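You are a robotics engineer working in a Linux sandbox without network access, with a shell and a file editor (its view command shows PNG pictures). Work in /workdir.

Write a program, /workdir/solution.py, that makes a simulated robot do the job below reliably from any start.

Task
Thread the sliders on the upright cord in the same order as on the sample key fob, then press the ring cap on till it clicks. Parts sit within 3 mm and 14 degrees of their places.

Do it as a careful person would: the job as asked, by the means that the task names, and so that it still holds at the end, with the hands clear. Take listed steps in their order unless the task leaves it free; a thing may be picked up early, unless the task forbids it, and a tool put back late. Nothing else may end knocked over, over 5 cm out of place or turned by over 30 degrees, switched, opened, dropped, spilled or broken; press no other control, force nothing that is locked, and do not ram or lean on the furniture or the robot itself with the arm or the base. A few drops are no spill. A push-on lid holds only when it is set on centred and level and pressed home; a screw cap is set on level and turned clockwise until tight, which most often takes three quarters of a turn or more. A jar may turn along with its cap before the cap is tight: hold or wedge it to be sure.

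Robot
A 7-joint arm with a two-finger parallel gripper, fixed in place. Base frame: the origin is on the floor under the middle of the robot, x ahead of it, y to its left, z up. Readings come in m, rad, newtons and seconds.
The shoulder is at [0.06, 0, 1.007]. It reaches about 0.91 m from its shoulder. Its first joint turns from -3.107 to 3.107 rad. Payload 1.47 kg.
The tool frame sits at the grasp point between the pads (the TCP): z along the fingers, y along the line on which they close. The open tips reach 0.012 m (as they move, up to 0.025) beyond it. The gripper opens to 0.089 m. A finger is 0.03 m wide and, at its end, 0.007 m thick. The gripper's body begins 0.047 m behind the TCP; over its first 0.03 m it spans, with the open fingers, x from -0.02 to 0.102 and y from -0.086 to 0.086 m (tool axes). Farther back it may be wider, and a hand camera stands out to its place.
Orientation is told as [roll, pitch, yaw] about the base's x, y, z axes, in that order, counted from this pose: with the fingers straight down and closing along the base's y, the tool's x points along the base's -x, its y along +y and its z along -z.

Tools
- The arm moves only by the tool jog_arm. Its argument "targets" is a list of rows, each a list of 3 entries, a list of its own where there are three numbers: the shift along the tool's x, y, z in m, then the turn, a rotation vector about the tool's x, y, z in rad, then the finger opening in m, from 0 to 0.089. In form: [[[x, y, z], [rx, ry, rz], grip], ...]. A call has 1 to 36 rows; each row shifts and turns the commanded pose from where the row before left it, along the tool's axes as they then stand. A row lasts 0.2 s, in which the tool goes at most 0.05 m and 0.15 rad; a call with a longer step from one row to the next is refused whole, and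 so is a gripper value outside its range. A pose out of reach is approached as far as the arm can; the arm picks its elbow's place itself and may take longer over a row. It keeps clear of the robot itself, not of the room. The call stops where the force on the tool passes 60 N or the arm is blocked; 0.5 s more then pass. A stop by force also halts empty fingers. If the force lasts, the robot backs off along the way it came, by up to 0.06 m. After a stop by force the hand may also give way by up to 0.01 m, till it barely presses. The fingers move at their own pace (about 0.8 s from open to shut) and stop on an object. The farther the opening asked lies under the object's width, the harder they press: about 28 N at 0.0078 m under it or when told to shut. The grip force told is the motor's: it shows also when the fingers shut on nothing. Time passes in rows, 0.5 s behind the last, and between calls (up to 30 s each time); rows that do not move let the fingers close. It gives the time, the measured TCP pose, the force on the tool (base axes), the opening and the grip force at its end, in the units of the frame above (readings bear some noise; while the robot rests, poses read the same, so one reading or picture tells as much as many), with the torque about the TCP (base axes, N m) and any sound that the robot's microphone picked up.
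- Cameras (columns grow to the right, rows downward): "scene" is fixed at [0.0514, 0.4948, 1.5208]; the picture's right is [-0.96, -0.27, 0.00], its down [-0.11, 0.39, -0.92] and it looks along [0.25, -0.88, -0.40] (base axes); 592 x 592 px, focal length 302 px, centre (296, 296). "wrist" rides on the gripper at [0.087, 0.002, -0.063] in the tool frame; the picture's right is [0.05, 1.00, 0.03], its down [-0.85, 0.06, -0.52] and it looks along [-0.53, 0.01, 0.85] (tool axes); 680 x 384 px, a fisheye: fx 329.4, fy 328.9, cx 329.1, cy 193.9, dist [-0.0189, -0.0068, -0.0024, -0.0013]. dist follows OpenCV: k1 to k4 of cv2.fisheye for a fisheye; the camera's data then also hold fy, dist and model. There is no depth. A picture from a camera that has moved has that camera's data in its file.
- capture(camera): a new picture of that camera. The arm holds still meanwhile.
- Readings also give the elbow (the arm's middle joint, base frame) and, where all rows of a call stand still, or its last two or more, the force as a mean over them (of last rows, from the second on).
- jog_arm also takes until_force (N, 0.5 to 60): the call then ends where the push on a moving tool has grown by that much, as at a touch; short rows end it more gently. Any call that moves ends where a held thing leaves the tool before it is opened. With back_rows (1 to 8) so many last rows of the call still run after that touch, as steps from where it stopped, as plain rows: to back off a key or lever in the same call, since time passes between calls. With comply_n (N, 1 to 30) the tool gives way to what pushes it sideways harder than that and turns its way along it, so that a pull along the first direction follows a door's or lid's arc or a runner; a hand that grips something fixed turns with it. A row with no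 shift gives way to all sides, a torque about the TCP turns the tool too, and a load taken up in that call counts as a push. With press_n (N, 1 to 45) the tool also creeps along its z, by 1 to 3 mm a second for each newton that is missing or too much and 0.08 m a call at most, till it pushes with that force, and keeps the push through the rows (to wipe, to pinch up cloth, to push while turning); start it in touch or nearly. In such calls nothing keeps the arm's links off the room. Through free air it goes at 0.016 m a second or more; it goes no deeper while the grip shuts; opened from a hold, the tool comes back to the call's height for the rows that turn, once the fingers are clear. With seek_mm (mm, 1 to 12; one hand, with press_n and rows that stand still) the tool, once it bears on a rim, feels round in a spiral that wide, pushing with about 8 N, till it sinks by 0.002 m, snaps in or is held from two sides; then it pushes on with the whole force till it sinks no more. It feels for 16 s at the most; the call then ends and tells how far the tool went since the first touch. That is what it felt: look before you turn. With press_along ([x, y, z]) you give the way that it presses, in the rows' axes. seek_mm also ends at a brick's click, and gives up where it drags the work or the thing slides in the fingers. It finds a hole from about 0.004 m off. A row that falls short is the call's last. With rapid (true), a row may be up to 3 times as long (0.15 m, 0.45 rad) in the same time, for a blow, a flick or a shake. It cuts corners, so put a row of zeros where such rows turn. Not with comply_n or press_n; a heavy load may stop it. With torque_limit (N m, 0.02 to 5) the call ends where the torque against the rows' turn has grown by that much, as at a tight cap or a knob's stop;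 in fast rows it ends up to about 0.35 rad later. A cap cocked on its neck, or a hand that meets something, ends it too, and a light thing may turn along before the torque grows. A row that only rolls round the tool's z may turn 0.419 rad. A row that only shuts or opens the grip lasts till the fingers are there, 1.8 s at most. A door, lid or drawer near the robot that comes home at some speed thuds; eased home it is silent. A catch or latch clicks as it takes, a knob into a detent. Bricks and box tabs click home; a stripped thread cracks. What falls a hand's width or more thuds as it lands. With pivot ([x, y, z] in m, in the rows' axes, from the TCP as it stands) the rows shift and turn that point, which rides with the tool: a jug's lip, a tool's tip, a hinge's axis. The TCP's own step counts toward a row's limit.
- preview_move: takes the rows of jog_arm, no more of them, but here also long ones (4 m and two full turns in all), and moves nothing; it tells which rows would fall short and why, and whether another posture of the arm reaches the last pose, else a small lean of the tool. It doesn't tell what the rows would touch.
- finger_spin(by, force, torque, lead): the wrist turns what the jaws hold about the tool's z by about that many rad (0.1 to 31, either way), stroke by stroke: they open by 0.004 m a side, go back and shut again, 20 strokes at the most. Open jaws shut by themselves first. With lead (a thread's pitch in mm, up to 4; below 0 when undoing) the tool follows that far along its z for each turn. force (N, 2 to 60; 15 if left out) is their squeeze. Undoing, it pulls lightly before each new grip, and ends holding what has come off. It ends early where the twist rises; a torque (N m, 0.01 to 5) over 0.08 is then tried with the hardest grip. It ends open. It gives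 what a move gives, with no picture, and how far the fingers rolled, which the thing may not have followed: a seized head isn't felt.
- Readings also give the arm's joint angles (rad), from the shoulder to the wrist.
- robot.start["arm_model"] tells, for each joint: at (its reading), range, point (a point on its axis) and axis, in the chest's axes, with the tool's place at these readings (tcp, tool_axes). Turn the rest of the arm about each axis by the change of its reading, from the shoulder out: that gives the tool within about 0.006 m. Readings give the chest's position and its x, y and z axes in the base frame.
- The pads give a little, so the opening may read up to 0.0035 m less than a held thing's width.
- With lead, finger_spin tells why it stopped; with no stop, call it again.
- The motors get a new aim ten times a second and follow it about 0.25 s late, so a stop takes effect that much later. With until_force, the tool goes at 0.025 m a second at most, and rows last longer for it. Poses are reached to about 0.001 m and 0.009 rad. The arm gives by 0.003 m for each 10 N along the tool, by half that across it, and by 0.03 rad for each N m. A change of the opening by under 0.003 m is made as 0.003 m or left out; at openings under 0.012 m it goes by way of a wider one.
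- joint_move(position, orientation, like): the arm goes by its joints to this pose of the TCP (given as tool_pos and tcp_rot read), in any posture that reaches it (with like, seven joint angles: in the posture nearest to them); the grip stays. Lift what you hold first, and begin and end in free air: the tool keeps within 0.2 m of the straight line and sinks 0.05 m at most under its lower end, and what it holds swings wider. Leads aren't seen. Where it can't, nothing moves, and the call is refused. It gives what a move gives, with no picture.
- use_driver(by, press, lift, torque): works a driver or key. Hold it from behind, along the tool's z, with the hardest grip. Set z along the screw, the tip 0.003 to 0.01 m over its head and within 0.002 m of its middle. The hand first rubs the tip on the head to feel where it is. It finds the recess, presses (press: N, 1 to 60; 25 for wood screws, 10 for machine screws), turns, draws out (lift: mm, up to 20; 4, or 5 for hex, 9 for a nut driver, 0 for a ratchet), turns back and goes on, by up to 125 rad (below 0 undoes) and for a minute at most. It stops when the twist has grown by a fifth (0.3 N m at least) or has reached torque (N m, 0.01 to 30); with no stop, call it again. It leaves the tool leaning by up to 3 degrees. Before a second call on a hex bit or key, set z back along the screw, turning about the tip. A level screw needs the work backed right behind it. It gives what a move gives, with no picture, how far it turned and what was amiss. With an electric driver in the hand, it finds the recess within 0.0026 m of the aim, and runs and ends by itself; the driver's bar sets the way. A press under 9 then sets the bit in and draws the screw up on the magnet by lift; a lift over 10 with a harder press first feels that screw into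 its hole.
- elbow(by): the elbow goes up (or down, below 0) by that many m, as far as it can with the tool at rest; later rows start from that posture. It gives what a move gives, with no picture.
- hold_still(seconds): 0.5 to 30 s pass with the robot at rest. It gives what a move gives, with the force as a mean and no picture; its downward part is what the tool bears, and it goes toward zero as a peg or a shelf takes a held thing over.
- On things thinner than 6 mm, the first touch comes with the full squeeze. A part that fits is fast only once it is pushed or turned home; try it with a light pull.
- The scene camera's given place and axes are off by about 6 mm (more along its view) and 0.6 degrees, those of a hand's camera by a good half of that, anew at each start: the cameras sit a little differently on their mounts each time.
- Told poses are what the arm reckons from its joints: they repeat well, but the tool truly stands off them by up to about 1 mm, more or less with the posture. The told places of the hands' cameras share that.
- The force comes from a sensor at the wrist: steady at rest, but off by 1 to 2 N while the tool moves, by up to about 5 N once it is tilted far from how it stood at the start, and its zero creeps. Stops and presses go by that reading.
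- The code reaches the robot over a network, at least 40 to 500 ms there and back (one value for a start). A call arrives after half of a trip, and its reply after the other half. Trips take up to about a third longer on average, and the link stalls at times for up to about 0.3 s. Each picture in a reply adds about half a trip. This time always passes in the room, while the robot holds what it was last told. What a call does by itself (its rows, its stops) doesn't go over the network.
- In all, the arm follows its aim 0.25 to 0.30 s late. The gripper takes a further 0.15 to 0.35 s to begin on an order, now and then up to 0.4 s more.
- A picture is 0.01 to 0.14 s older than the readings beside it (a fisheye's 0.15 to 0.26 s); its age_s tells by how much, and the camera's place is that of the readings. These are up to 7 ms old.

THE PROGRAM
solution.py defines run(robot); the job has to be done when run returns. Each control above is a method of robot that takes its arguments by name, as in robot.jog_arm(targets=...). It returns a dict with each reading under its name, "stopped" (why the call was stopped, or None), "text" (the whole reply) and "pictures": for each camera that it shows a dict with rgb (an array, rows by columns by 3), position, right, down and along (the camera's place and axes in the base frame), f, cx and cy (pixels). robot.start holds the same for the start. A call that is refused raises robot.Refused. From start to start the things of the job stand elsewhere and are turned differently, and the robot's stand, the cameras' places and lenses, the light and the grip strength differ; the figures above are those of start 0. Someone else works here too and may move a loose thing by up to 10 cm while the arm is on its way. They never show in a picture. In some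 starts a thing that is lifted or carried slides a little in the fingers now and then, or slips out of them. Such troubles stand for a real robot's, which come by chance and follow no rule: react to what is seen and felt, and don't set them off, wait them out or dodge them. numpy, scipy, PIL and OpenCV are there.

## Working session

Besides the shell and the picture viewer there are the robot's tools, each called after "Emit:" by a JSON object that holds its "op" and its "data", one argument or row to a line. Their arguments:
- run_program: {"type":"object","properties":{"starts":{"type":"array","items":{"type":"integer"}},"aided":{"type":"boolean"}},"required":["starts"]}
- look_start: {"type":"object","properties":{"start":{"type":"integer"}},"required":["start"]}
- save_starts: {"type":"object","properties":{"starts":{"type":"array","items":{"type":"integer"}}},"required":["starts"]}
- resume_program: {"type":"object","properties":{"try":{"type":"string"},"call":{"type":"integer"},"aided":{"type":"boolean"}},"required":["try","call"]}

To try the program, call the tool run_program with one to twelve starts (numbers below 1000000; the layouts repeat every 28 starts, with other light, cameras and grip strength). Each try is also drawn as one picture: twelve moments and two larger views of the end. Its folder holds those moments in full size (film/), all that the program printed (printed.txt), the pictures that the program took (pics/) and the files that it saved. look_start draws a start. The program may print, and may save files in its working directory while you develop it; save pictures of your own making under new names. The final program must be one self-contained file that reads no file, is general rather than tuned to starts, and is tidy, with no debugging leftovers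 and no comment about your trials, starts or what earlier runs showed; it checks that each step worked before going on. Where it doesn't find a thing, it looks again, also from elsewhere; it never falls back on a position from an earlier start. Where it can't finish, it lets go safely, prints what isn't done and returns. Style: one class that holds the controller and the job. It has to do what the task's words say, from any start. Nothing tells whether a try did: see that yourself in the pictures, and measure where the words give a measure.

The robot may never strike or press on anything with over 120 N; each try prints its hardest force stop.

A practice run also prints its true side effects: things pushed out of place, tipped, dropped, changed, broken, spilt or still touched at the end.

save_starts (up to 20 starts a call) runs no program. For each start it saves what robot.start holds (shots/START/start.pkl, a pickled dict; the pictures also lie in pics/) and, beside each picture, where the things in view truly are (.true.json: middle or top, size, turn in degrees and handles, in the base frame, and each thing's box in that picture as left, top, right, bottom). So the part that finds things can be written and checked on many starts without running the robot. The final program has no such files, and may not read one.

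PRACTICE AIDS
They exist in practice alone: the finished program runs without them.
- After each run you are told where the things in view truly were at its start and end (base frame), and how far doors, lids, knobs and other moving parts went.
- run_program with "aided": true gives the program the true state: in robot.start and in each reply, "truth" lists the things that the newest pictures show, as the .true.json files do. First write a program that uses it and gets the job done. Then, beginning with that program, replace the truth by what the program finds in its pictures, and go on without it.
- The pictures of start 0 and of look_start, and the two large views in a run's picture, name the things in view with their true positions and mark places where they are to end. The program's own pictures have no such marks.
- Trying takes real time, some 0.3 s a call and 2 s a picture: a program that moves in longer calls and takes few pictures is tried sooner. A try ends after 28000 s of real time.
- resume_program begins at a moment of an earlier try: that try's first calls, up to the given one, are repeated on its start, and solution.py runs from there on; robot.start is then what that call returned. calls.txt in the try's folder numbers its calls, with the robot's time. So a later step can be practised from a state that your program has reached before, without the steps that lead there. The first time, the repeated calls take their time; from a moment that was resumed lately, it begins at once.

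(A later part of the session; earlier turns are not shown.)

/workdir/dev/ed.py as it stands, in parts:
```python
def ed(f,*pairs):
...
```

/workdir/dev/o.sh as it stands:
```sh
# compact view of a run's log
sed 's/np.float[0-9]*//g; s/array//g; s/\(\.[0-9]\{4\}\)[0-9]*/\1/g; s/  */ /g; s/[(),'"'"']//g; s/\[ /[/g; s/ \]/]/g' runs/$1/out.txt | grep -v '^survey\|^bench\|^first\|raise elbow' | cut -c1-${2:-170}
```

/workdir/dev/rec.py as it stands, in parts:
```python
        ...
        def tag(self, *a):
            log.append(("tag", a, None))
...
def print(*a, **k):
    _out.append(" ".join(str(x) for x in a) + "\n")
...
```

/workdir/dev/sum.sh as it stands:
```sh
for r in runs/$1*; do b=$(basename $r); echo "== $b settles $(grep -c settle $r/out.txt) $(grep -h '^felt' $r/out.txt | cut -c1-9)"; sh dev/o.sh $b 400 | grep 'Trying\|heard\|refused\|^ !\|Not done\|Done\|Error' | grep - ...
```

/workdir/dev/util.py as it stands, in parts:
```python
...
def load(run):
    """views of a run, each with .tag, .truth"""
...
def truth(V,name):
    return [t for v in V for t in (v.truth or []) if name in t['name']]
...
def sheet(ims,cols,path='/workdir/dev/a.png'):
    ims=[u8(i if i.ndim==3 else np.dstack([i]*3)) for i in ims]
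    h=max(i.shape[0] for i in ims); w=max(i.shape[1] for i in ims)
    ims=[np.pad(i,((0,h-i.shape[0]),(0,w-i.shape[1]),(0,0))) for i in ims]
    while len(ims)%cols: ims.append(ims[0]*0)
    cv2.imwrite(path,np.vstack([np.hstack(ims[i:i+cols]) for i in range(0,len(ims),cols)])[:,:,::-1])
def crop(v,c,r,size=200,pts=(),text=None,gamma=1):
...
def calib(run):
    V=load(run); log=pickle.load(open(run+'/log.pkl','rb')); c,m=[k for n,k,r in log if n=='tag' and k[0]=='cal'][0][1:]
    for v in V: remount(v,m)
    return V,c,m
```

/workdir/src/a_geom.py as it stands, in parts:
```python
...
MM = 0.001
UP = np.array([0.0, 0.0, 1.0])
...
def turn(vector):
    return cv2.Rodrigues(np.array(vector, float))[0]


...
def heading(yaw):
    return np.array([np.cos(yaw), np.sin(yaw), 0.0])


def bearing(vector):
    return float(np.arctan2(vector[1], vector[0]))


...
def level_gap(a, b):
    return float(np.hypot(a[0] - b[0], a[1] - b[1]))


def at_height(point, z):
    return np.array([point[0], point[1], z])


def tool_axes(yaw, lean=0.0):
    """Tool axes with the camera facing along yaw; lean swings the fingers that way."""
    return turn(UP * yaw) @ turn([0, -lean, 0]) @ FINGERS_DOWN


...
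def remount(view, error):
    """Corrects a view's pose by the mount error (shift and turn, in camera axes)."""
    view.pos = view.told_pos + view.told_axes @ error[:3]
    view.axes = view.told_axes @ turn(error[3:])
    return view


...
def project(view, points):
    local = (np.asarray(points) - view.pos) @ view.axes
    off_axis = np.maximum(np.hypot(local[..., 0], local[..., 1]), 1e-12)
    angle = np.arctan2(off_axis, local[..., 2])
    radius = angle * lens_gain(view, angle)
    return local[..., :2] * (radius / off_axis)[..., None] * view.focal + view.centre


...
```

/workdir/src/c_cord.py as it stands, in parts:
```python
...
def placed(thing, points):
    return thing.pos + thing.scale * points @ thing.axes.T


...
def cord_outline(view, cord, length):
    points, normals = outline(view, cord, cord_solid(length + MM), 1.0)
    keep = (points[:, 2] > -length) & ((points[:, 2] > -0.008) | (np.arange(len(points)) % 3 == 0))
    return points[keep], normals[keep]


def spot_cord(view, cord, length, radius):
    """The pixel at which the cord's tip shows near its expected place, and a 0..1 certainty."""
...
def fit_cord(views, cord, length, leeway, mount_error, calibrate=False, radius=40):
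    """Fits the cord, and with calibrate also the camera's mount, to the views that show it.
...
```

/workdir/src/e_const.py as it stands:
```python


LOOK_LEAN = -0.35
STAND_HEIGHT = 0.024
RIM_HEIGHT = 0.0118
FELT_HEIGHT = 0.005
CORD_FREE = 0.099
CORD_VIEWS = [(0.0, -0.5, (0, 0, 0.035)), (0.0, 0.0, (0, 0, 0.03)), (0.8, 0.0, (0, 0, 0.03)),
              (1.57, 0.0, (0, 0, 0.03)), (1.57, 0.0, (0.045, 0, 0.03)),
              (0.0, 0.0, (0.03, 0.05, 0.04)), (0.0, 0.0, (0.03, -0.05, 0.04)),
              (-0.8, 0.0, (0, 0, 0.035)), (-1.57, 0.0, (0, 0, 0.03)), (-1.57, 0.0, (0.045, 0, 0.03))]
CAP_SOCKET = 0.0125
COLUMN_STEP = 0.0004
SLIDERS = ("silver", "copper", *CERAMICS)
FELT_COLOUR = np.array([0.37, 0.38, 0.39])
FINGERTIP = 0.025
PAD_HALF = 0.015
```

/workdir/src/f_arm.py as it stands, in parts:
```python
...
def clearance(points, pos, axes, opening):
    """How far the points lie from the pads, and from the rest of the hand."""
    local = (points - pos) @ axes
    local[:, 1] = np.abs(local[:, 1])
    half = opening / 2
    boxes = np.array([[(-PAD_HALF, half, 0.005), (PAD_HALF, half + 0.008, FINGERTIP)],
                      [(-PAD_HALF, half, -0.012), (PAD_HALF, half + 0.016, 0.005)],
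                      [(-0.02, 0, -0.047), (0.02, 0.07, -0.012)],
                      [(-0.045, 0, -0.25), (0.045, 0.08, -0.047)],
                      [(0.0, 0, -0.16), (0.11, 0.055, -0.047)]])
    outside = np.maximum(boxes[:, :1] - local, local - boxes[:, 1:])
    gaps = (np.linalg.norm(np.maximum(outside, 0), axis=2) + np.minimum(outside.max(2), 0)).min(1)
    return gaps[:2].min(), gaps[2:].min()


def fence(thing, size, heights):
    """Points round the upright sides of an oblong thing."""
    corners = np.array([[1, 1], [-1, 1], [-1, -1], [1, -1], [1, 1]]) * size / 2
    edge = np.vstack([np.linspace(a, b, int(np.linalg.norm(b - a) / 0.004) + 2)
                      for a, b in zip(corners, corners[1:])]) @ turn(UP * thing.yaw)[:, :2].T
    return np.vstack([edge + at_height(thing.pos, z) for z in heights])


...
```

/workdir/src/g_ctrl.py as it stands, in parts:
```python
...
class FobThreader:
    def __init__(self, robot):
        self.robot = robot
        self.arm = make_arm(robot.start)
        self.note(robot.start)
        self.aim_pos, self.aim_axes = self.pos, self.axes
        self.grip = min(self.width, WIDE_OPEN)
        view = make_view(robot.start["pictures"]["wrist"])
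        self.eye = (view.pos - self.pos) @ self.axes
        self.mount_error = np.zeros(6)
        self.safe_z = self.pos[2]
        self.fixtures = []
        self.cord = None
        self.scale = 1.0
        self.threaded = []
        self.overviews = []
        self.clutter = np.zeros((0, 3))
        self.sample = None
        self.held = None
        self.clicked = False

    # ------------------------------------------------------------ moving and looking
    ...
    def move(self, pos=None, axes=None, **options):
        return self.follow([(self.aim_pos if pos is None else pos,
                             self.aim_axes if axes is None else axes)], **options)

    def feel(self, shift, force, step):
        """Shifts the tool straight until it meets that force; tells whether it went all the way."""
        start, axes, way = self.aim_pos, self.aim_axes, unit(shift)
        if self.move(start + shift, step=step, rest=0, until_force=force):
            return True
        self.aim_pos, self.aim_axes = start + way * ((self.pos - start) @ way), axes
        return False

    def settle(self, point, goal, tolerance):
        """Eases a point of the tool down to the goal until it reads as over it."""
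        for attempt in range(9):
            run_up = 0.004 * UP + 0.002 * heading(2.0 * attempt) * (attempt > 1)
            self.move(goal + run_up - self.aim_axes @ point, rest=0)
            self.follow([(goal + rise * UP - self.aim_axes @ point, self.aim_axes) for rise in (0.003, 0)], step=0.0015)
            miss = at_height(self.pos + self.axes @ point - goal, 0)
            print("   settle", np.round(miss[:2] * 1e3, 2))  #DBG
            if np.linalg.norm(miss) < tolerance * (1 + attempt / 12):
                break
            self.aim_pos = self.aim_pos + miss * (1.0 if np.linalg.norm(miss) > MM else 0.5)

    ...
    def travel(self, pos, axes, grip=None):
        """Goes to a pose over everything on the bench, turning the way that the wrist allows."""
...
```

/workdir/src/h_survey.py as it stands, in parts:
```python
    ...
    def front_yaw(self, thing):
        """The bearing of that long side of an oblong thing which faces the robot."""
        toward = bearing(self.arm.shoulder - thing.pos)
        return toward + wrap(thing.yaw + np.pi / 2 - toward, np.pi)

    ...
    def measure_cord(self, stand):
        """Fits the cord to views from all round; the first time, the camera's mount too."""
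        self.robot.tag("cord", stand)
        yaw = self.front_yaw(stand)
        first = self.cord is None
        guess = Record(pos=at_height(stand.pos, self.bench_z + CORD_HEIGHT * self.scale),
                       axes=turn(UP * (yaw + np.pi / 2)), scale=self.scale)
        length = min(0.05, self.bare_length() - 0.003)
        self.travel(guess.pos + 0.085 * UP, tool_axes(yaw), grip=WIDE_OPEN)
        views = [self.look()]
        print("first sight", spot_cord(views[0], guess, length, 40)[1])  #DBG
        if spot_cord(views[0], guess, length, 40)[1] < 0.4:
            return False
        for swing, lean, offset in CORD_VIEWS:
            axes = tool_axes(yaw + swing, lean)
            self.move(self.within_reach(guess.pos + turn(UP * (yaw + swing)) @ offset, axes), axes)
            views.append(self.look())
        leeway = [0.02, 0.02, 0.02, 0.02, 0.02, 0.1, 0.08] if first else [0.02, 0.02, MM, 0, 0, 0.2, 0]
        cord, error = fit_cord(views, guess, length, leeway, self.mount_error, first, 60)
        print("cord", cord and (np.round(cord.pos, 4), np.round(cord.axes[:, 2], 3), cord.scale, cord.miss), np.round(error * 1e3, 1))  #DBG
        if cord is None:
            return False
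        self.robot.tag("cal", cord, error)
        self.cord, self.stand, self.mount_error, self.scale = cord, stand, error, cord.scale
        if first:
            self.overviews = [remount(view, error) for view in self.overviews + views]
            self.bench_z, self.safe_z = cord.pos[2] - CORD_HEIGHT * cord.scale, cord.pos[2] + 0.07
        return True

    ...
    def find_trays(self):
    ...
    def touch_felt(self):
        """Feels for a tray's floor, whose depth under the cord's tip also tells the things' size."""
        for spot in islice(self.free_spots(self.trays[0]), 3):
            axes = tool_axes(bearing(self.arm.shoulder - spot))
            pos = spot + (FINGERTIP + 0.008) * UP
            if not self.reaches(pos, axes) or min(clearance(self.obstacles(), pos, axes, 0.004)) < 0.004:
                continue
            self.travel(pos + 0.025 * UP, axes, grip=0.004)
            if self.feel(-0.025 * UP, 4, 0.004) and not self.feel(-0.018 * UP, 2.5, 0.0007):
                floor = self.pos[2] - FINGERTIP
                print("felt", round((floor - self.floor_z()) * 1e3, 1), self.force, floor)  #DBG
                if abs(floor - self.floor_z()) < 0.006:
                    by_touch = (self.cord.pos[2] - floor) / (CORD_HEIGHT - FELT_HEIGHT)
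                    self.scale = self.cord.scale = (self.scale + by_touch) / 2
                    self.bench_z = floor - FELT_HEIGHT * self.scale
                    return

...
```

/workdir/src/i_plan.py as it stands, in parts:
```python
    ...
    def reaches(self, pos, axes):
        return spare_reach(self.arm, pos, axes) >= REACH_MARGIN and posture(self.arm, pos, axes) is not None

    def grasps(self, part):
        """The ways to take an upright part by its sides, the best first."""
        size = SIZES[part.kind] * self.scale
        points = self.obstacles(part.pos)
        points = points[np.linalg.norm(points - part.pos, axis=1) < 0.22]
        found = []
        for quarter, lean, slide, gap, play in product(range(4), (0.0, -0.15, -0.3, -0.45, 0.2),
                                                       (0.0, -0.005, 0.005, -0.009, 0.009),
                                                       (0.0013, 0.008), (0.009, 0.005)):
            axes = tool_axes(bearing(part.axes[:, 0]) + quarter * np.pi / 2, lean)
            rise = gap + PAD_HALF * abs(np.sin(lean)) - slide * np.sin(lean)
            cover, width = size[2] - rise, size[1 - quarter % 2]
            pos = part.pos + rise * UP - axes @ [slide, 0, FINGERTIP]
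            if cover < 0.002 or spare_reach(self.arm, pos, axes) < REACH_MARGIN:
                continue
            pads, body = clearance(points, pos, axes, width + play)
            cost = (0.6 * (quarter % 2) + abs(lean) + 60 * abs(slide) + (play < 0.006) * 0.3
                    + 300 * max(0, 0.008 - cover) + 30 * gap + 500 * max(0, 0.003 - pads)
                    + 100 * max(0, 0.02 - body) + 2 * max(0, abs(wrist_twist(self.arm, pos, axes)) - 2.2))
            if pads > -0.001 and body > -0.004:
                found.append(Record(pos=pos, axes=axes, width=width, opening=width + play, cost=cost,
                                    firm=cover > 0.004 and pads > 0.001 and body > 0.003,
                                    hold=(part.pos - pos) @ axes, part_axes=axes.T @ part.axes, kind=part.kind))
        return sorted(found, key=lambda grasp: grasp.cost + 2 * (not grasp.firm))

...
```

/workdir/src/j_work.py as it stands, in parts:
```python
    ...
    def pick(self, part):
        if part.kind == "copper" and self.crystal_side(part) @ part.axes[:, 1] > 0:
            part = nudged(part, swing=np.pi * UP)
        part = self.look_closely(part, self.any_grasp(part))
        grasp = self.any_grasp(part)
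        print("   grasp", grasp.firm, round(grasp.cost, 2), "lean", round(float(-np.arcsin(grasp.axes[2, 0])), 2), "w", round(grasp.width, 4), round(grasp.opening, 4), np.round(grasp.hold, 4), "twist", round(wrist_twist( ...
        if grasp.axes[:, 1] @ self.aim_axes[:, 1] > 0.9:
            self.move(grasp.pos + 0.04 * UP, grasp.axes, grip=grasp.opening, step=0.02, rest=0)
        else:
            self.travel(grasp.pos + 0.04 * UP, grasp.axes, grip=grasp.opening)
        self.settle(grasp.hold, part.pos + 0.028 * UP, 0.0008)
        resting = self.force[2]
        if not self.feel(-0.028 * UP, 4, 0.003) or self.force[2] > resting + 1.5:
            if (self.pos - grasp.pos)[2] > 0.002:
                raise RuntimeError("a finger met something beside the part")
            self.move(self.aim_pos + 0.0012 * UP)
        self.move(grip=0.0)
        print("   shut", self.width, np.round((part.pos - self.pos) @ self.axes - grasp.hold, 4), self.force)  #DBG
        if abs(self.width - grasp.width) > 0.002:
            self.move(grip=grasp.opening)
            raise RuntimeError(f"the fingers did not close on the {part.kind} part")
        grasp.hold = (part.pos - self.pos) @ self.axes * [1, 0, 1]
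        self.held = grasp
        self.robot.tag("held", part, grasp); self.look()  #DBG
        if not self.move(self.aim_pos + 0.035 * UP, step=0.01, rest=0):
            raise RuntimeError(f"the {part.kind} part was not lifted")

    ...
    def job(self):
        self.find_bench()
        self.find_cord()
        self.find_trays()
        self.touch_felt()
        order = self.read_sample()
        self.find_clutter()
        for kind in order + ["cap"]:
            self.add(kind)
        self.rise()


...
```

View /workdir/dev/a.png

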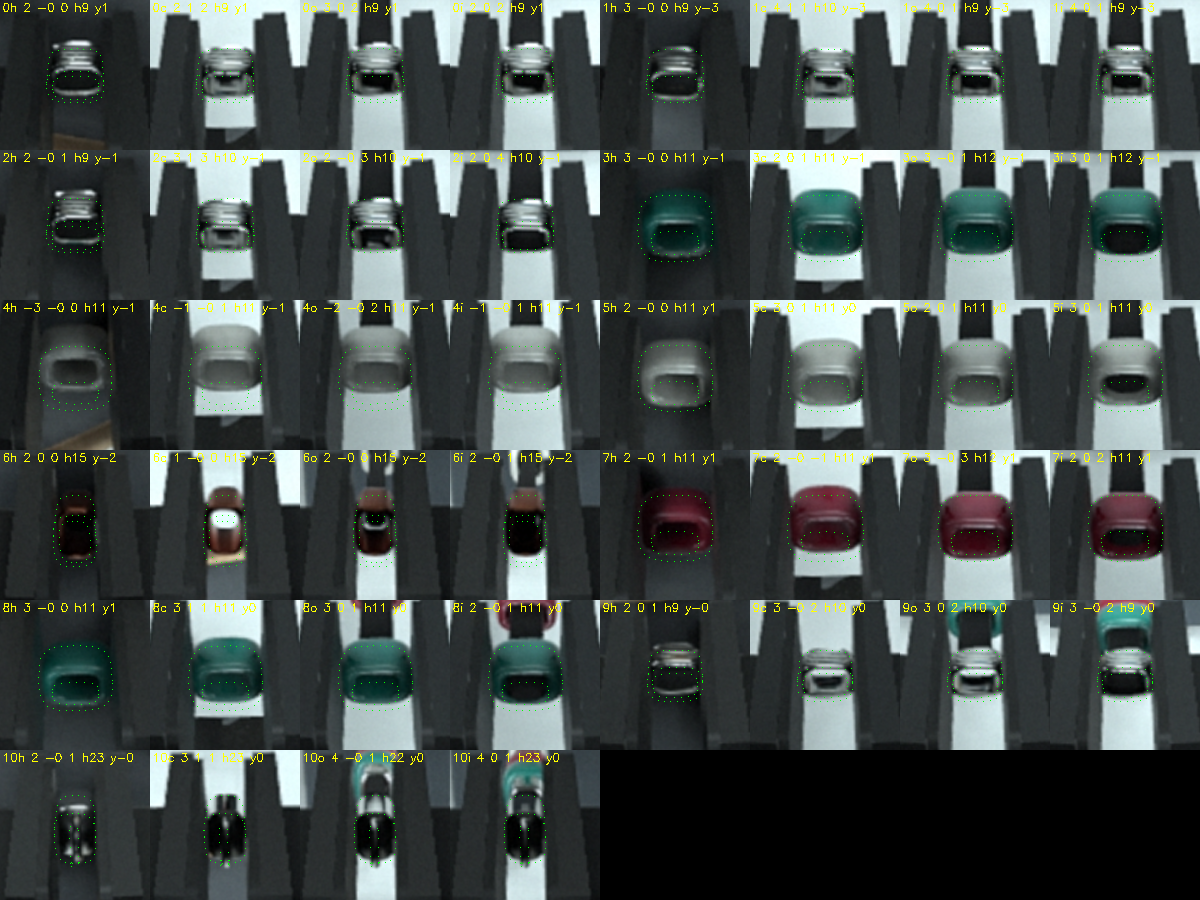

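```bash
cd /workdir && sh dev/o.sh 014_start120 | head -1; cat > /tmp/v8.py <<'E'
exec(open('/workdir/dev/util.py').read())
V,c,m=calib('runs/014_start120'); t=truth(V,'upright')[0]; print(t['centre'],t['foot_top_z'],c.pos)
W=[v for v in V if v.tag[0]=='cord']; ims=[]
tip=at_height(t['centre'],t['foot_top_z'][1]); st=W[0].tag[1]
log=pickle.load(open('runs/014_start120/log.pkl','rb'))
print(open('runs/014_start120/out.txt').readline()[:30],st.pos)
for v in W:
    p=project(v,c.pos); print(np.round((v.pos-tip)*1e3),np.round(p),round(spot_cord(v,c,.05,1)[1],2),end=' | ')
    ims.append(crop(v,p,50,200,[project(v,placed(c,cord_outline(v,c,.05)[0]))]))
sheet(ims,6)
for v in W: remount(v,np.zeros(6))
c2,m2=fit_cord(W,Record(pos=tip,axes=c.axes,scale=1.),.05,[.02]*5+[.1,.08],np.zeros(6),True,60); print(c2.pos,c2.scale,c2.miss,m2*1e3)
E
rm -f dev/a.png; python3 /tmp/v8.py
```

```text
cord [0.7582 -0.0575 0.9003] [-0.004 -0.001 1.] 0.8934 0.1686 [1.3 -4.1 2.6 6.9 1.3 3.9]
[0.758, -0.057, 0.852] [0.799, 0.906] [ 0.75817825 -0.05753393  0.90026696]
bench 0.8043000000000003 0.954 [ 0.75245173 -0.05482068  0.8283    ]
[ 50.   9. 171.] [325. 117.] 0.91 | [ 46.   2. 158.] [317. 285.] 0.7 | [ 70.   7. 116.] [320. 200.] 1.0 | [ 39.  72. 116.] [352. 220.] 0.95 | [-26.  95. 116.] [355. 248.] 1.0 | [-30.  52. 116.] [381. 164.] 0.97 | [ 60. -46. 126.] [201. 162.] 0.94 | [ 52.  53. 126.] [428. 159.] 1.0 | [ 43. -59. 121.] [280. 195.] 0.95 | [-17. -88. 116.] [261. 231.] 1.0 | [-15. -44. 116.] [268. 136.] 0.83 | [ 0.75818068 -0.05753668  0.90026116] 0.8924346431391718 0.16340175406155236 [ 1.30142143 -4.11107994  2.60069351  6.93448757  1.28180796  3.8673375 ]
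```

View /workdir/dev/a.png

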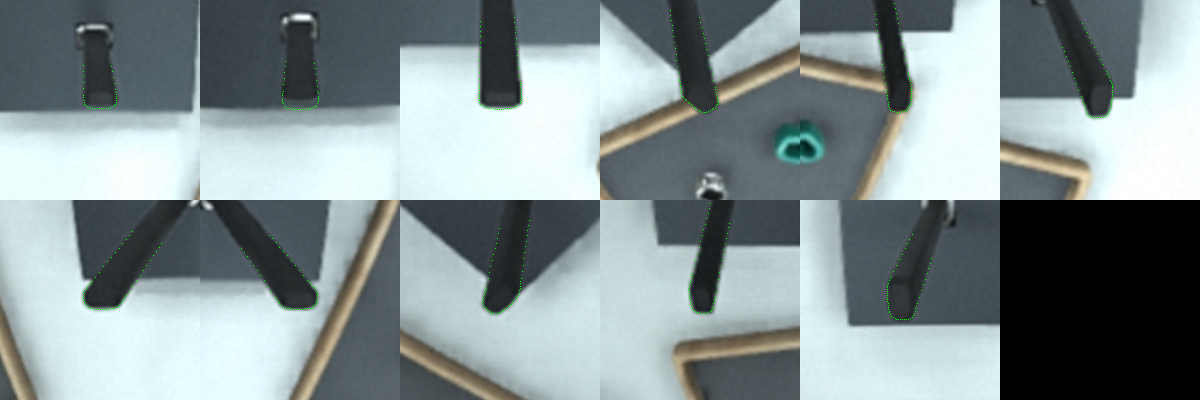

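```bash
cd /workdir && python3 dev/hist.py 014_start127 'copper cr' | head -4; python3 - <<'E'
exec(open('/workdir/dev/ed.py').read())
ed('e_const.py',('CORD_VIEWS','CAP_SOCKET'),'''CORD_VIEWS = [(side * swing, lean, (ahead, side * aside, up)) for side in (1, -1)
              for swing, lean, ahead, aside, up in [(0.0, -0.5, 0.02, 0.075, 0.04), (0.3, -0.15, 0.0, 0.0, 0.03),
                                                    (1.0, -0.5, 0.02, -0.075, 0.04), (1.57, 0.0, 0.04, 0.0, 0.03),
                                                    (1.57, 0.0, 0.0, 0.0, 0.03), (2.2, 0.5, -0.01, 0.0, 0.035)]]
''')
ed('h_survey.py','''        yaw = self.front_yaw(stand)
        first''','''        yaw = bearing(self.arm.shoulder - stand.pos)
        first''','axes=turn(UP * (yaw + np.pi / 2)), scale','axes=turn(UP * (self.front_yaw(stand) + np.pi / 2)), scale',
'''self.travel(guess.pos + 0.085 * UP, tool_axes(yaw), grip''','''self.travel(guess.pos + 0.07 * UP + 0.07 * heading(yaw + np.pi / 2), tool_axes(yaw, -0.3), grip''',
'if self.feel(-0.025 * UP, 4, 0.004) and not self.feel(-0.018 * UP, 2.5, 0.0007):','if self.feel(-0.025 * UP, 4, 0.004) and self.touch_down(0.018):')
ed('g_ctrl.py','    def settle(','''    def touch_down(self, depth):
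        """Lowers the tool till it bears lightly on something; tells whether it does."""
        if self.feel(-depth * UP, 2.5, MM):
            return False
        self.move(self.aim_pos + 0.002 * UP)
        resting = self.force[2]
        for _ in range(16):
            self.move(self.aim_pos - MM * UP)
            if self.force[2] > resting + 1.5:
                return True
        return False

    def settle(''','        self.held = None\n','        self.held = None\n        self.failed_grasps = []\n')
ed('f_arm.py',('    half = opening / 2','def fence'),'''    taper = 0.62 * np.clip(FINGERTIP - local[:, 2], 0, 0.04)
    finger = np.c_[np.abs(local[:, 0]) - PAD_HALF, local[:, 2] - FINGERTIP,
                   np.maximum(opening / 2 - local[:, 1] - 0.005, local[:, 1] - opening / 2 - 0.0072 - taper)]
    boxes = np.array([[(-0.02, -0.07, -0.047), (0.02, 0.07, -0.012)],
                      [(-0.045, -0.08, -0.25), (0.045, 0.08, -0.047)],
                      [(0.0, -0.055, -0.16), (0.11, 0.055, -0.047)]])
    body = np.maximum(boxes[:, :1] - local, local - boxes[:, 1:])
    return [(np.linalg.norm(np.maximum(outside, 0), axis=-1) + np.minimum(outside.max(-1), 0)).min()
            for outside in (finger, body)]


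''')
ed('i_plan.py','(0.0013, 0.008)','(0.0015, 0.004, 0.008)','''            if pads > -0.001''','''            cost += sum(1.5 for other in self.failed_grasps
                        if level_gap(other.pos, pos) < 0.012 and other.axes[:, 1] @ axes[:, 1] > 0.9)
            if pads > -0.001''')
ed('j_work.py',('        resting = self.force[2]\n        if not self.feel(-0.028','        self.move(grip=0.0)'),'''        resting = self.force[2]
        if not self.feel(-0.026 * UP, 3.5, 0.003):
            self.failed_grasps.append(grasp)
            raise RuntimeError("a finger met something beside the part")
        self.move(self.aim_pos - (self.pos - grasp.pos)[2] * UP, step=MM)
        for _ in range(4):
            if self.force[2] > resting + 1.3:
                print("   back off", self.force)  #DBG
                self.move(self.aim_pos + 0.0008 * UP)
''')
ed('j_work.py','''        self.find_trays()
''','''        top = self.cord.pos  #DBG
        axes = next(a for a in [tool_axes(bearing(-self.cord.axes[:, 1]), l) for l in (0, -.1, -.2, -.3)] if self.reaches(top + 0.02 * UP - FINGERTIP * a[:, 2], a))  #DBG
        self.travel(top + 0.012 * UP - FINGERTIP * axes[:, 2], axes, grip=0.0); self.touch_down(0.022)  #DBG
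        print("tiptouch", round((self.pos + FINGERTIP * self.axes[:, 2] - top)[2] * 1e3, 1), round(axes[2, 0], 2))  #DBG
        self.find_trays()
''')
E
sh dev/build.sh
cat > dev/cal.py <<'E'
exec(open('/workdir/dev/util.py').read())
for run in sorted(glob.glob('runs/'+sys.argv[1]+'*')):
    V,c,m=calib(run); t=truth(V,'upright')[0]; out=open(run+'/out.txt').read(); O=[]
    for v in V:
        if v.tag[0]=='over':
            g,cord=v.tag[1:]; h=Record(pos=v.tool_pos+v.tool_axes@g.hold,axes=v.tool_axes@g.part_axes,scale=c.scale); mid=placed(h,UP*.006)
            p=min([t for t in v.truth if g.kind in t['name']] or [dict(centre=mid*np.nan)],key=lambda t:np.linalg.norm(t['centre']-mid))
            O.append('%.0f'%((p['centre']-mid)@heading(bearing(v.tool_axes[:,1])-np.pi/2)*1e3))
    now=np.array([[float(x) for x in s.split()] for s in re.findall(r'cord now \[(.*?)\]',out)]).reshape(-1,3)
    print(run[9:],'tip err',np.round((c.pos-at_height(t['centre'],t['foot_top_z'][1]))*1e3,1),re.findall(r'tiptouch.*|felt \S+',out),'scale %.3f %.3f'%(c.scale,np.ptp(t['foot_top_z'])/.119),'hold x',' '.join(O),'now',np.abs(now).max(0,initial=0)[:2])
E
```

```text
0 start copper cry [0.689, -0.329, 0.821] 83.0 [0.814, 0.829]
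185 stack copper cry [0.638, -0.353, 0.821] 83.0 [0.814, 0.829]
211 check copper cry [0.724, -0.178, 0.947] -90.0 [0.94, 0.955]
215 over copper cry [0.703, -0.182, 0.936] -90.0 [0.929, 0.944]
```

Emit:
{"op": "run_program", "data": {
  "starts": [112,120,118,114,119],
  "aided": true
}}

```text
start 112: the program ran to its end; ended at 125 s after 72 calls; force stops 0; side effects: none; picture: runs/015_start112/film.png
truly, at the start (base frame, m): silver grooved slider middle [0.593, -0.027, 0.811], turned -21.0 degrees; teal ceramic slider middle [0.604, -0.38, 0.812], turned 110.0 degrees; white ceramic slider middle [0.587, -0.055, 0.812], turned -174.0 degrees; copper crystal slider middle [0.608, -0.346, 0.814], turned 125.0 degrees; red ceramic slider middle [0.64, -0.025, 0.812], turned -124.0 degrees; teal ceramic slider middle [0.65, -0.111, 0.812], turned 146.0 degrees; silver grooved slider middle [0.602, -0.429, 0.811], turned -52.0 degrees; ring cap middle [0.564, -0.379, 0.818], turned -89.0 degrees
truly, at the end (base frame, m): silver grooved slider middle [0.592, -0.027, 0.811], turned -21.0 degrees; teal ceramic slider middle [0.604, -0.38, 0.812], turned 110.0 degrees; white ceramic slider middle [0.587, -0.055, 0.812], turned -174.0 degrees; copper crystal slider middle [0.608, -0.346, 0.814], turned 125.0 degrees; red ceramic slider middle [0.64, -0.025, 0.812], turned -124.0 degrees; teal ceramic slider middle [0.65, -0.111, 0.812], turned 146.0 degrees; ring cap middle [0.564, -0.379, 0.818], turned -89.0 degrees; bead tray middle [0.632, -0.071, 0.808], turned -98.0 degrees; blue ceramic slider middle [0.599, -0.117, 0.812], turned -98.0 degrees; glue cap middle [0.765, -0.154, 0.866], turned -47.0 degrees; glue bottle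 middle [0.765, -0.154, 0.84], turned -47.0 degrees; silver ribbed magnetic clasp half middle [0.796, -0.077, 0.807], turned -124.0 degrees; upright leather cord middle [0.662, -0.252, 0.865], turned -91.0 degrees; silver plain magnetic clasp half middle [0.802, -0.068, 0.807], turned -107.0 degrees; bronze plain end cap middle [0.772, 0.083, 0.806], turned -49.0 degrees; polishing cloth middle [0.84, -0.287, 0.803], its own corners [[0.77, -0.228, 0.803], [0.784, -0.351, 0.803], [0.906, -0.344, 0.803], [0.893, -0.221, 0.803]], 100% lying open
truly, parts that move: kitchen scale tare button slides from 0 (shut) to 2 (open) mm: -0 at the start, -0 to -0 on the way, -0 at the end
olution.py", line 864, in look_down
    self.travel(spot + height * UP - axes @ self.eye, axes)
    ~~~~~~~~~~~^^^^^^^^^^^^^^^^^^^^^^^^^^^^^^^^^^^^^^^^^^^^
  File "solution.py", line 838, in travel
    raise RuntimeError("the arm was stopped on its way")
RuntimeError: the arm was stopped on its way

start 120: the program ran to its end; ended at 132 s after 67 calls; force stops 0; side effects: none; picture: runs/015_start120/film.png
truly, at the start (base frame, m): silver grooved slider middle [0.678, -0.185, 0.8], turned 95.0 degrees; teal ceramic slider middle [0.741, -0.165, 0.801], turned 124.0 degrees; white ceramic slider middle [0.697, 0.193, 0.801], turned -21.0 degrees; copper crystal slider middle [0.653, 0.177, 0.803], turned 87.0 degrees; red ceramic slider middle [0.714, 0.101, 0.801], turned -140.0 degrees; teal ceramic slider middle [0.671, 0.141, 0.801], turned 122.0 degrees
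truly, at the end (base frame, m): silver grooved slider middle [0.678, -0.185, 0.8], turned 95.0 degrees; teal ceramic slider middle [0.741, -0.165, 0.801], turned 124.0 degrees; white ceramic slider middle [0.697, 0.192, 0.801], turned -21.0 degrees; copper crystal slider middle [0.653, 0.176, 0.803], turned 87.0 degrees; red ceramic slider middle [0.714, 0.1, 0.801], turned -140.0 degrees; teal ceramic slider middle [0.671, 0.14, 0.801], turned 122.0 degrees; silver grooved slider middle [0.699, -0.162, 0.8], turned -62.0 degrees; ring cap middle [0.738, -0.223, 0.807], turned 13.0 degrees; bead tray middle [0.696, 0.126, 0.797], turned -76.0 degrees; blue ceramic slider middle [0.68, 0.075, 0.801], turned -77.0 degrees; glue cap middle [0.858, 0.082, 0.853], turned -49.0 degrees; glue bottle middle [0.858, 0.082, 0.828], turned -49.0 degrees; bronze plain end cap middle [0.858, 0.223, 0.796], turned -53.0 degrees; bronze ribbed magnetic clasp half middle [0.888, 0.119, 0.796], turned -105.0 degrees; bronze plain magnetic clasp half middle [0.891, 0.129, 0.796], turned -108.0 degrees; upright leather cord middle [0.758, -0.057, 0.852], turned -85.0 degrees
olution.py", line 864, in look_down
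    self.travel(spot + height * UP - axes @ self.eye, axes)
    ~~~~~~~~~~~^^^^^^^^^^^^^^^^^^^^^^^^^^^^^^^^^^^^^^^^^^^^
  File "solution.py", line 838, in travel
    raise RuntimeError("the arm was stopped on its way")
RuntimeError: the arm was stopped on its way

start 118: the program ran to its end; ended at 101 s after 66 calls; force stops 0; side effects: none; picture: runs/015_start118/film.png
truly, at the start (base frame, m): silver grooved slider middle [0.332, 0.393, 0.808], turned 93.0 degrees; teal ceramic slider middle [0.446, 0.386, 0.809], turned 151.0 degrees; white ceramic slider middle [0.706, 0.208, 0.809], turned -39.0 degrees; copper crystal slider middle [0.681, 0.195, 0.811], turned 45.0 degrees; red ceramic slider middle [0.353, 0.455, 0.809], turned 43.0 degrees; teal ceramic slider middle [0.367, 0.371, 0.809], turned 118.0 degrees; ring cap middle [0.735, 0.193, 0.815], turned -70.0 degrees; blue ceramic slider middle [0.419, 0.359, 0.809], turned -27.0 degrees; bead tray middle [0.383, 0.404, 0.804], turned -27.0 degrees; upright leather cord middle [0.572, 0.321, 0.863], turned -43.0 degrees
truly, at the end (base frame, m): silver grooved slider middle [0.334, 0.391, 0.808], turned 93.0 degrees; teal ceramic slider middle [0.447, 0.384, 0.809], turned 151.0 degrees; copper crystal slider middle [0.681, 0.195, 0.811], turned 45.0 degrees; red ceramic slider middle [0.355, 0.454, 0.809], turned 43.0 degrees; teal ceramic slider middle [0.369, 0.369, 0.809], turned 118.0 degrees; silver grooved slider middle [0.693, 0.162, 0.808], turned -100.0 degrees; bead tray middle [0.384, 0.402, 0.804], turned -27.0 degrees; blue ceramic slider middle [0.421, 0.357, 0.809], turned -27.0 degrees; upright leather cord middle [0.572, 0.321, 0.863], turned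 -43.0 degrees; polishing cloth middle [0.717, 0.43, 0.799], its own corners [[0.627, 0.418, 0.799], [0.727, 0.346, 0.8], [0.804, 0.441, 0.799], [0.704, 0.514, 0.799]], 100% lying open; findings tray middle [0.701, 0.181, 0.804], turned -57.0 degrees
olution.py", line 864, in look_down
    self.travel(spot + height * UP - axes @ self.eye, axes)
    ~~~~~~~~~~~^^^^^^^^^^^^^^^^^^^^^^^^^^^^^^^^^^^^^^^^^^^^
  File "solution.py", line 838, in travel
    raise RuntimeError("the arm was stopped on its way")
RuntimeError: the arm was stopped on its way

start 114: the program ran to its end; ended at 105 s after 68 calls; force stops 0; side effects: none; picture: runs/015_start114/film.png
truly, at the start (base frame, m): teal ceramic slider middle [0.709, -0.08, 0.819], turned 24.0 degrees; white ceramic slider middle [0.65, -0.019, 0.819], turned 116.0 degrees; copper crystal slider middle [0.592, -0.371, 0.82], turned 165.0 degrees; red ceramic slider middle [0.623, -0.068, 0.819], turned 141.0 degrees; teal ceramic slider middle [0.652, -0.395, 0.818], turned -172.0 degrees; silver grooved slider middle [0.571, -0.455, 0.817], turned 5.0 degrees; ring cap middle [0.618, -0.416, 0.825], turned -120.0 degrees; blue ceramic slider middle [0.652, -0.108, 0.819], turned -65.0 degrees
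truly, at the end (base frame, m): silver grooved slider middle [0.606, -0.043, 0.818], turned 83.0 degrees; teal ceramic slider middle [0.709, -0.079, 0.819], turned 24.0 degrees; white ceramic slider middle [0.65, -0.019, 0.819], turned 116.0 degrees; copper crystal slider middle [0.592, -0.371, 0.82], turned 165.0 degrees; red ceramic slider middle [0.623, -0.068, 0.819], turned 141.0 degrees; bead tray middle [0.653, -0.051, 0.814], turned -65.0 degrees; blue ceramic slider middle [0.652, -0.108, 0.819], turned -65.0 degrees; silver engraved end cap middle [0.816, -0.038, 0.813], turned 91.0 degrees; bronze plain end cap middle [0.816, 0.12, 0.813], turned 5.0 degrees; glue bottle middle [0.787, -0.194, 0.847], turned -16.0 degrees; upright leather cord middle [0.684, -0.273, 0.874], turned -88.0 degrees; slider tray middle [0.838, 0.318, 0.816], turned -85.0 degrees; polishing cloth middle [0.864, -0.299, 0.809], its own corners [[0.792, -0.245, 0.809], [0.811, -0.366, 0.809], [0.933, -0.353, 0.809], [0.914, -0.231, 0.809]], 100% lying open; findings tray middle [0.616, -0.409, 0.813], turned -97.0 degrees
olution.py", line 864, in look_down
    self.travel(spot + height * UP - axes @ self.eye, axes)
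    ~~~~~~~~~~~^^^^^^^^^^^^^^^^^^^^^^^^^^^^^^^^^^^^^^^^^^^^
  File "solution.py", line 838, in travel
    raise RuntimeError("the arm was stopped on its way")
RuntimeError: the arm was stopped on its way

start 119: the program ran to its end; ended at 687 s after 375 calls; force stops 0; side effects: none; picture: runs/015_start119/film.png
truly, at the start (base frame, m): silver grooved slider middle [0.621, 0.143, 0.808], turned 137.0 degrees; teal ceramic slider middle [0.61, 0.108, 0.809], turned -55.0 degrees; white ceramic slider middle [0.668, 0.198, 0.809], turned -64.0 degrees; copper crystal slider middle [0.689, -0.284, 0.811], turned -74.0 degrees; red ceramic slider middle [0.687, 0.054, 0.809], turned -161.0 degrees; teal ceramic slider middle [0.661, -0.224, 0.809], turned 34.0 degrees; silver grooved slider middle [0.628, -0.256, 0.808], turned -117.0 degrees; ring cap middle [0.606, -0.275, 0.815], turned -54.0 degrees; findings tray middle [0.653, -0.266, 0.804], turned -87.0 degrees; sample key fob middle [0.667, -0.438, 0.865], turned -114.0 degrees; upright leather cord middle [0.728, -0.075, 0.863], turned -85.0 degrees
truly, at the end (base frame, m): silver grooved slider middle [0.728, -0.075, 0.829], turned 96.0 degrees; teal ceramic slider middle [0.727, -0.075, 0.84], turned 95.0 degrees; white ceramic slider middle [0.727, -0.075, 0.851], turned -85.0 degrees; copper crystal slider middle [0.728, -0.075, 0.865], turned -86.0 degrees; red ceramic slider middle [0.728, -0.075, 0.879], turned 97.0 degrees; teal ceramic slider middle [0.728, -0.076, 0.891], turned -82.0 degrees; silver grooved slider middle [0.728, -0.075, 0.902], turned -84.0 degrees; ring cap middle [0.728, -0.075, 0.921], turned -86.0 degrees; upright leather cord middle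 [0.728, -0.075, 0.863], turned -85.0 degrees; blue ceramic slider middle [0.649, 0.058, 0.809], turned -72.0 degrees; findings tray middle [0.653, -0.266, 0.804], turned -87.0 degrees; polishing cloth middle [0.909, -0.092, 0.799], its own corners [[0.834, -0.041, 0.799], [0.859, -0.162, 0.8], [0.98, -0.143, 0.799], [0.955, -0.022, 0.799]], 100% lying open; bead tray middle [0.657, 0.117, 0.804], turned -72.0 degrees; glue cap middle [0.915, 0.061, 0.865], turned -48.0 degrees; bronze ribbed magnetic clasp half middle [0.856, 0.101, 0.804], turned -105.0 degrees; glue bottle middle [0.915, 0.061, 0.837], turned -48.0 degrees
truly, parts that move: turntable switch slides from 0 (shut) to 25 (open) mm: 0 at the start, 0 to 0 on the way, 0 at the end
```

```bash
cd /workdir && sh dev/sum.sh 015; python3 dev/cal.py 015
```

```text
== 015_start112 settles 0 felt 0.7 
      1  ! 124.7 stopped in row 3: the held thing left the tool; the commanded pose is now the measured one [] [-0.3 0. -0.4] 0.0039
      1  raise RuntimeError"the arm was stopped on its way"
      1 RuntimeError: the arm was stopped on its way
== 015_start114 settles 0 felt 0.7 
      1  ! 104.9 stopped in row 2: the held thing left the tool; the commanded pose is now the measured one [] [-0.4 0. -0.2] 0.0041
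      1  raise RuntimeError"the arm was stopped on its way"
      1 RuntimeError: the arm was stopped on its way
== 015_start118 settles 0 felt 0.5 
      1  ! 101.3 stopped in row 3: the held thing left the tool; the commanded pose is now the measured one [] [0.1 -0.1 0.1] 0.004
      1  raise RuntimeError"the arm was stopped on its way"
      1 RuntimeError: the arm was stopped on its way
== 015_start119 settles 37 felt 2.3 
      1 Trying again: the fingers did not close on the white part.
      1  ! 676.5 None [heard: snap] [-0.34 0.23 4.16] 0.0104
      1  push [-0.34 0.23 4.16] [0.2 -0.4 -3.2] heard: snap
== 015_start120 settles 0 felt 1.5 
      1  ! 131.3 stopped in row 3: the held thing left the tool; the commanded pose is now the measured one [] [-0.2 -0.4 0.7] 0.004
      1  raise RuntimeError"the arm was stopped on its way"
      1 RuntimeError: the arm was stopped on its way
start112 tip err [0.5 1.1 0.1] ['tiptouch -0.9 0.0', 'felt 0.7'] scale 0.942 0.941 hold x  now [0. 0.]
start114 tip err [ 0.1 -0.3  0.3] ['tiptouch -0.2 0.1', 'felt 0.7'] scale 0.975 0.966 hold x  now [0. 0.]
start118 tip err [-0.1  0.2 -0.1] ['tiptouch -0.3 0.0', 'felt 0.5'] scale 0.959 0.950 hold x  now [0. 0.]
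start119 tip err [0.6 0.3 0.1] ['tiptouch 0.9 0.0', 'felt 2.3'] scale 0.961 0.958 hold x 0 -1 -1 -1 0 -1 -0 -1 now [0.62 0.47]
start120 tip err [ 0.2 -0.5 -0.4] ['tiptouch -0.1 0.1', 'felt 1.5'] scale 0.908 0.899 hold x  now [0. 0.]
```

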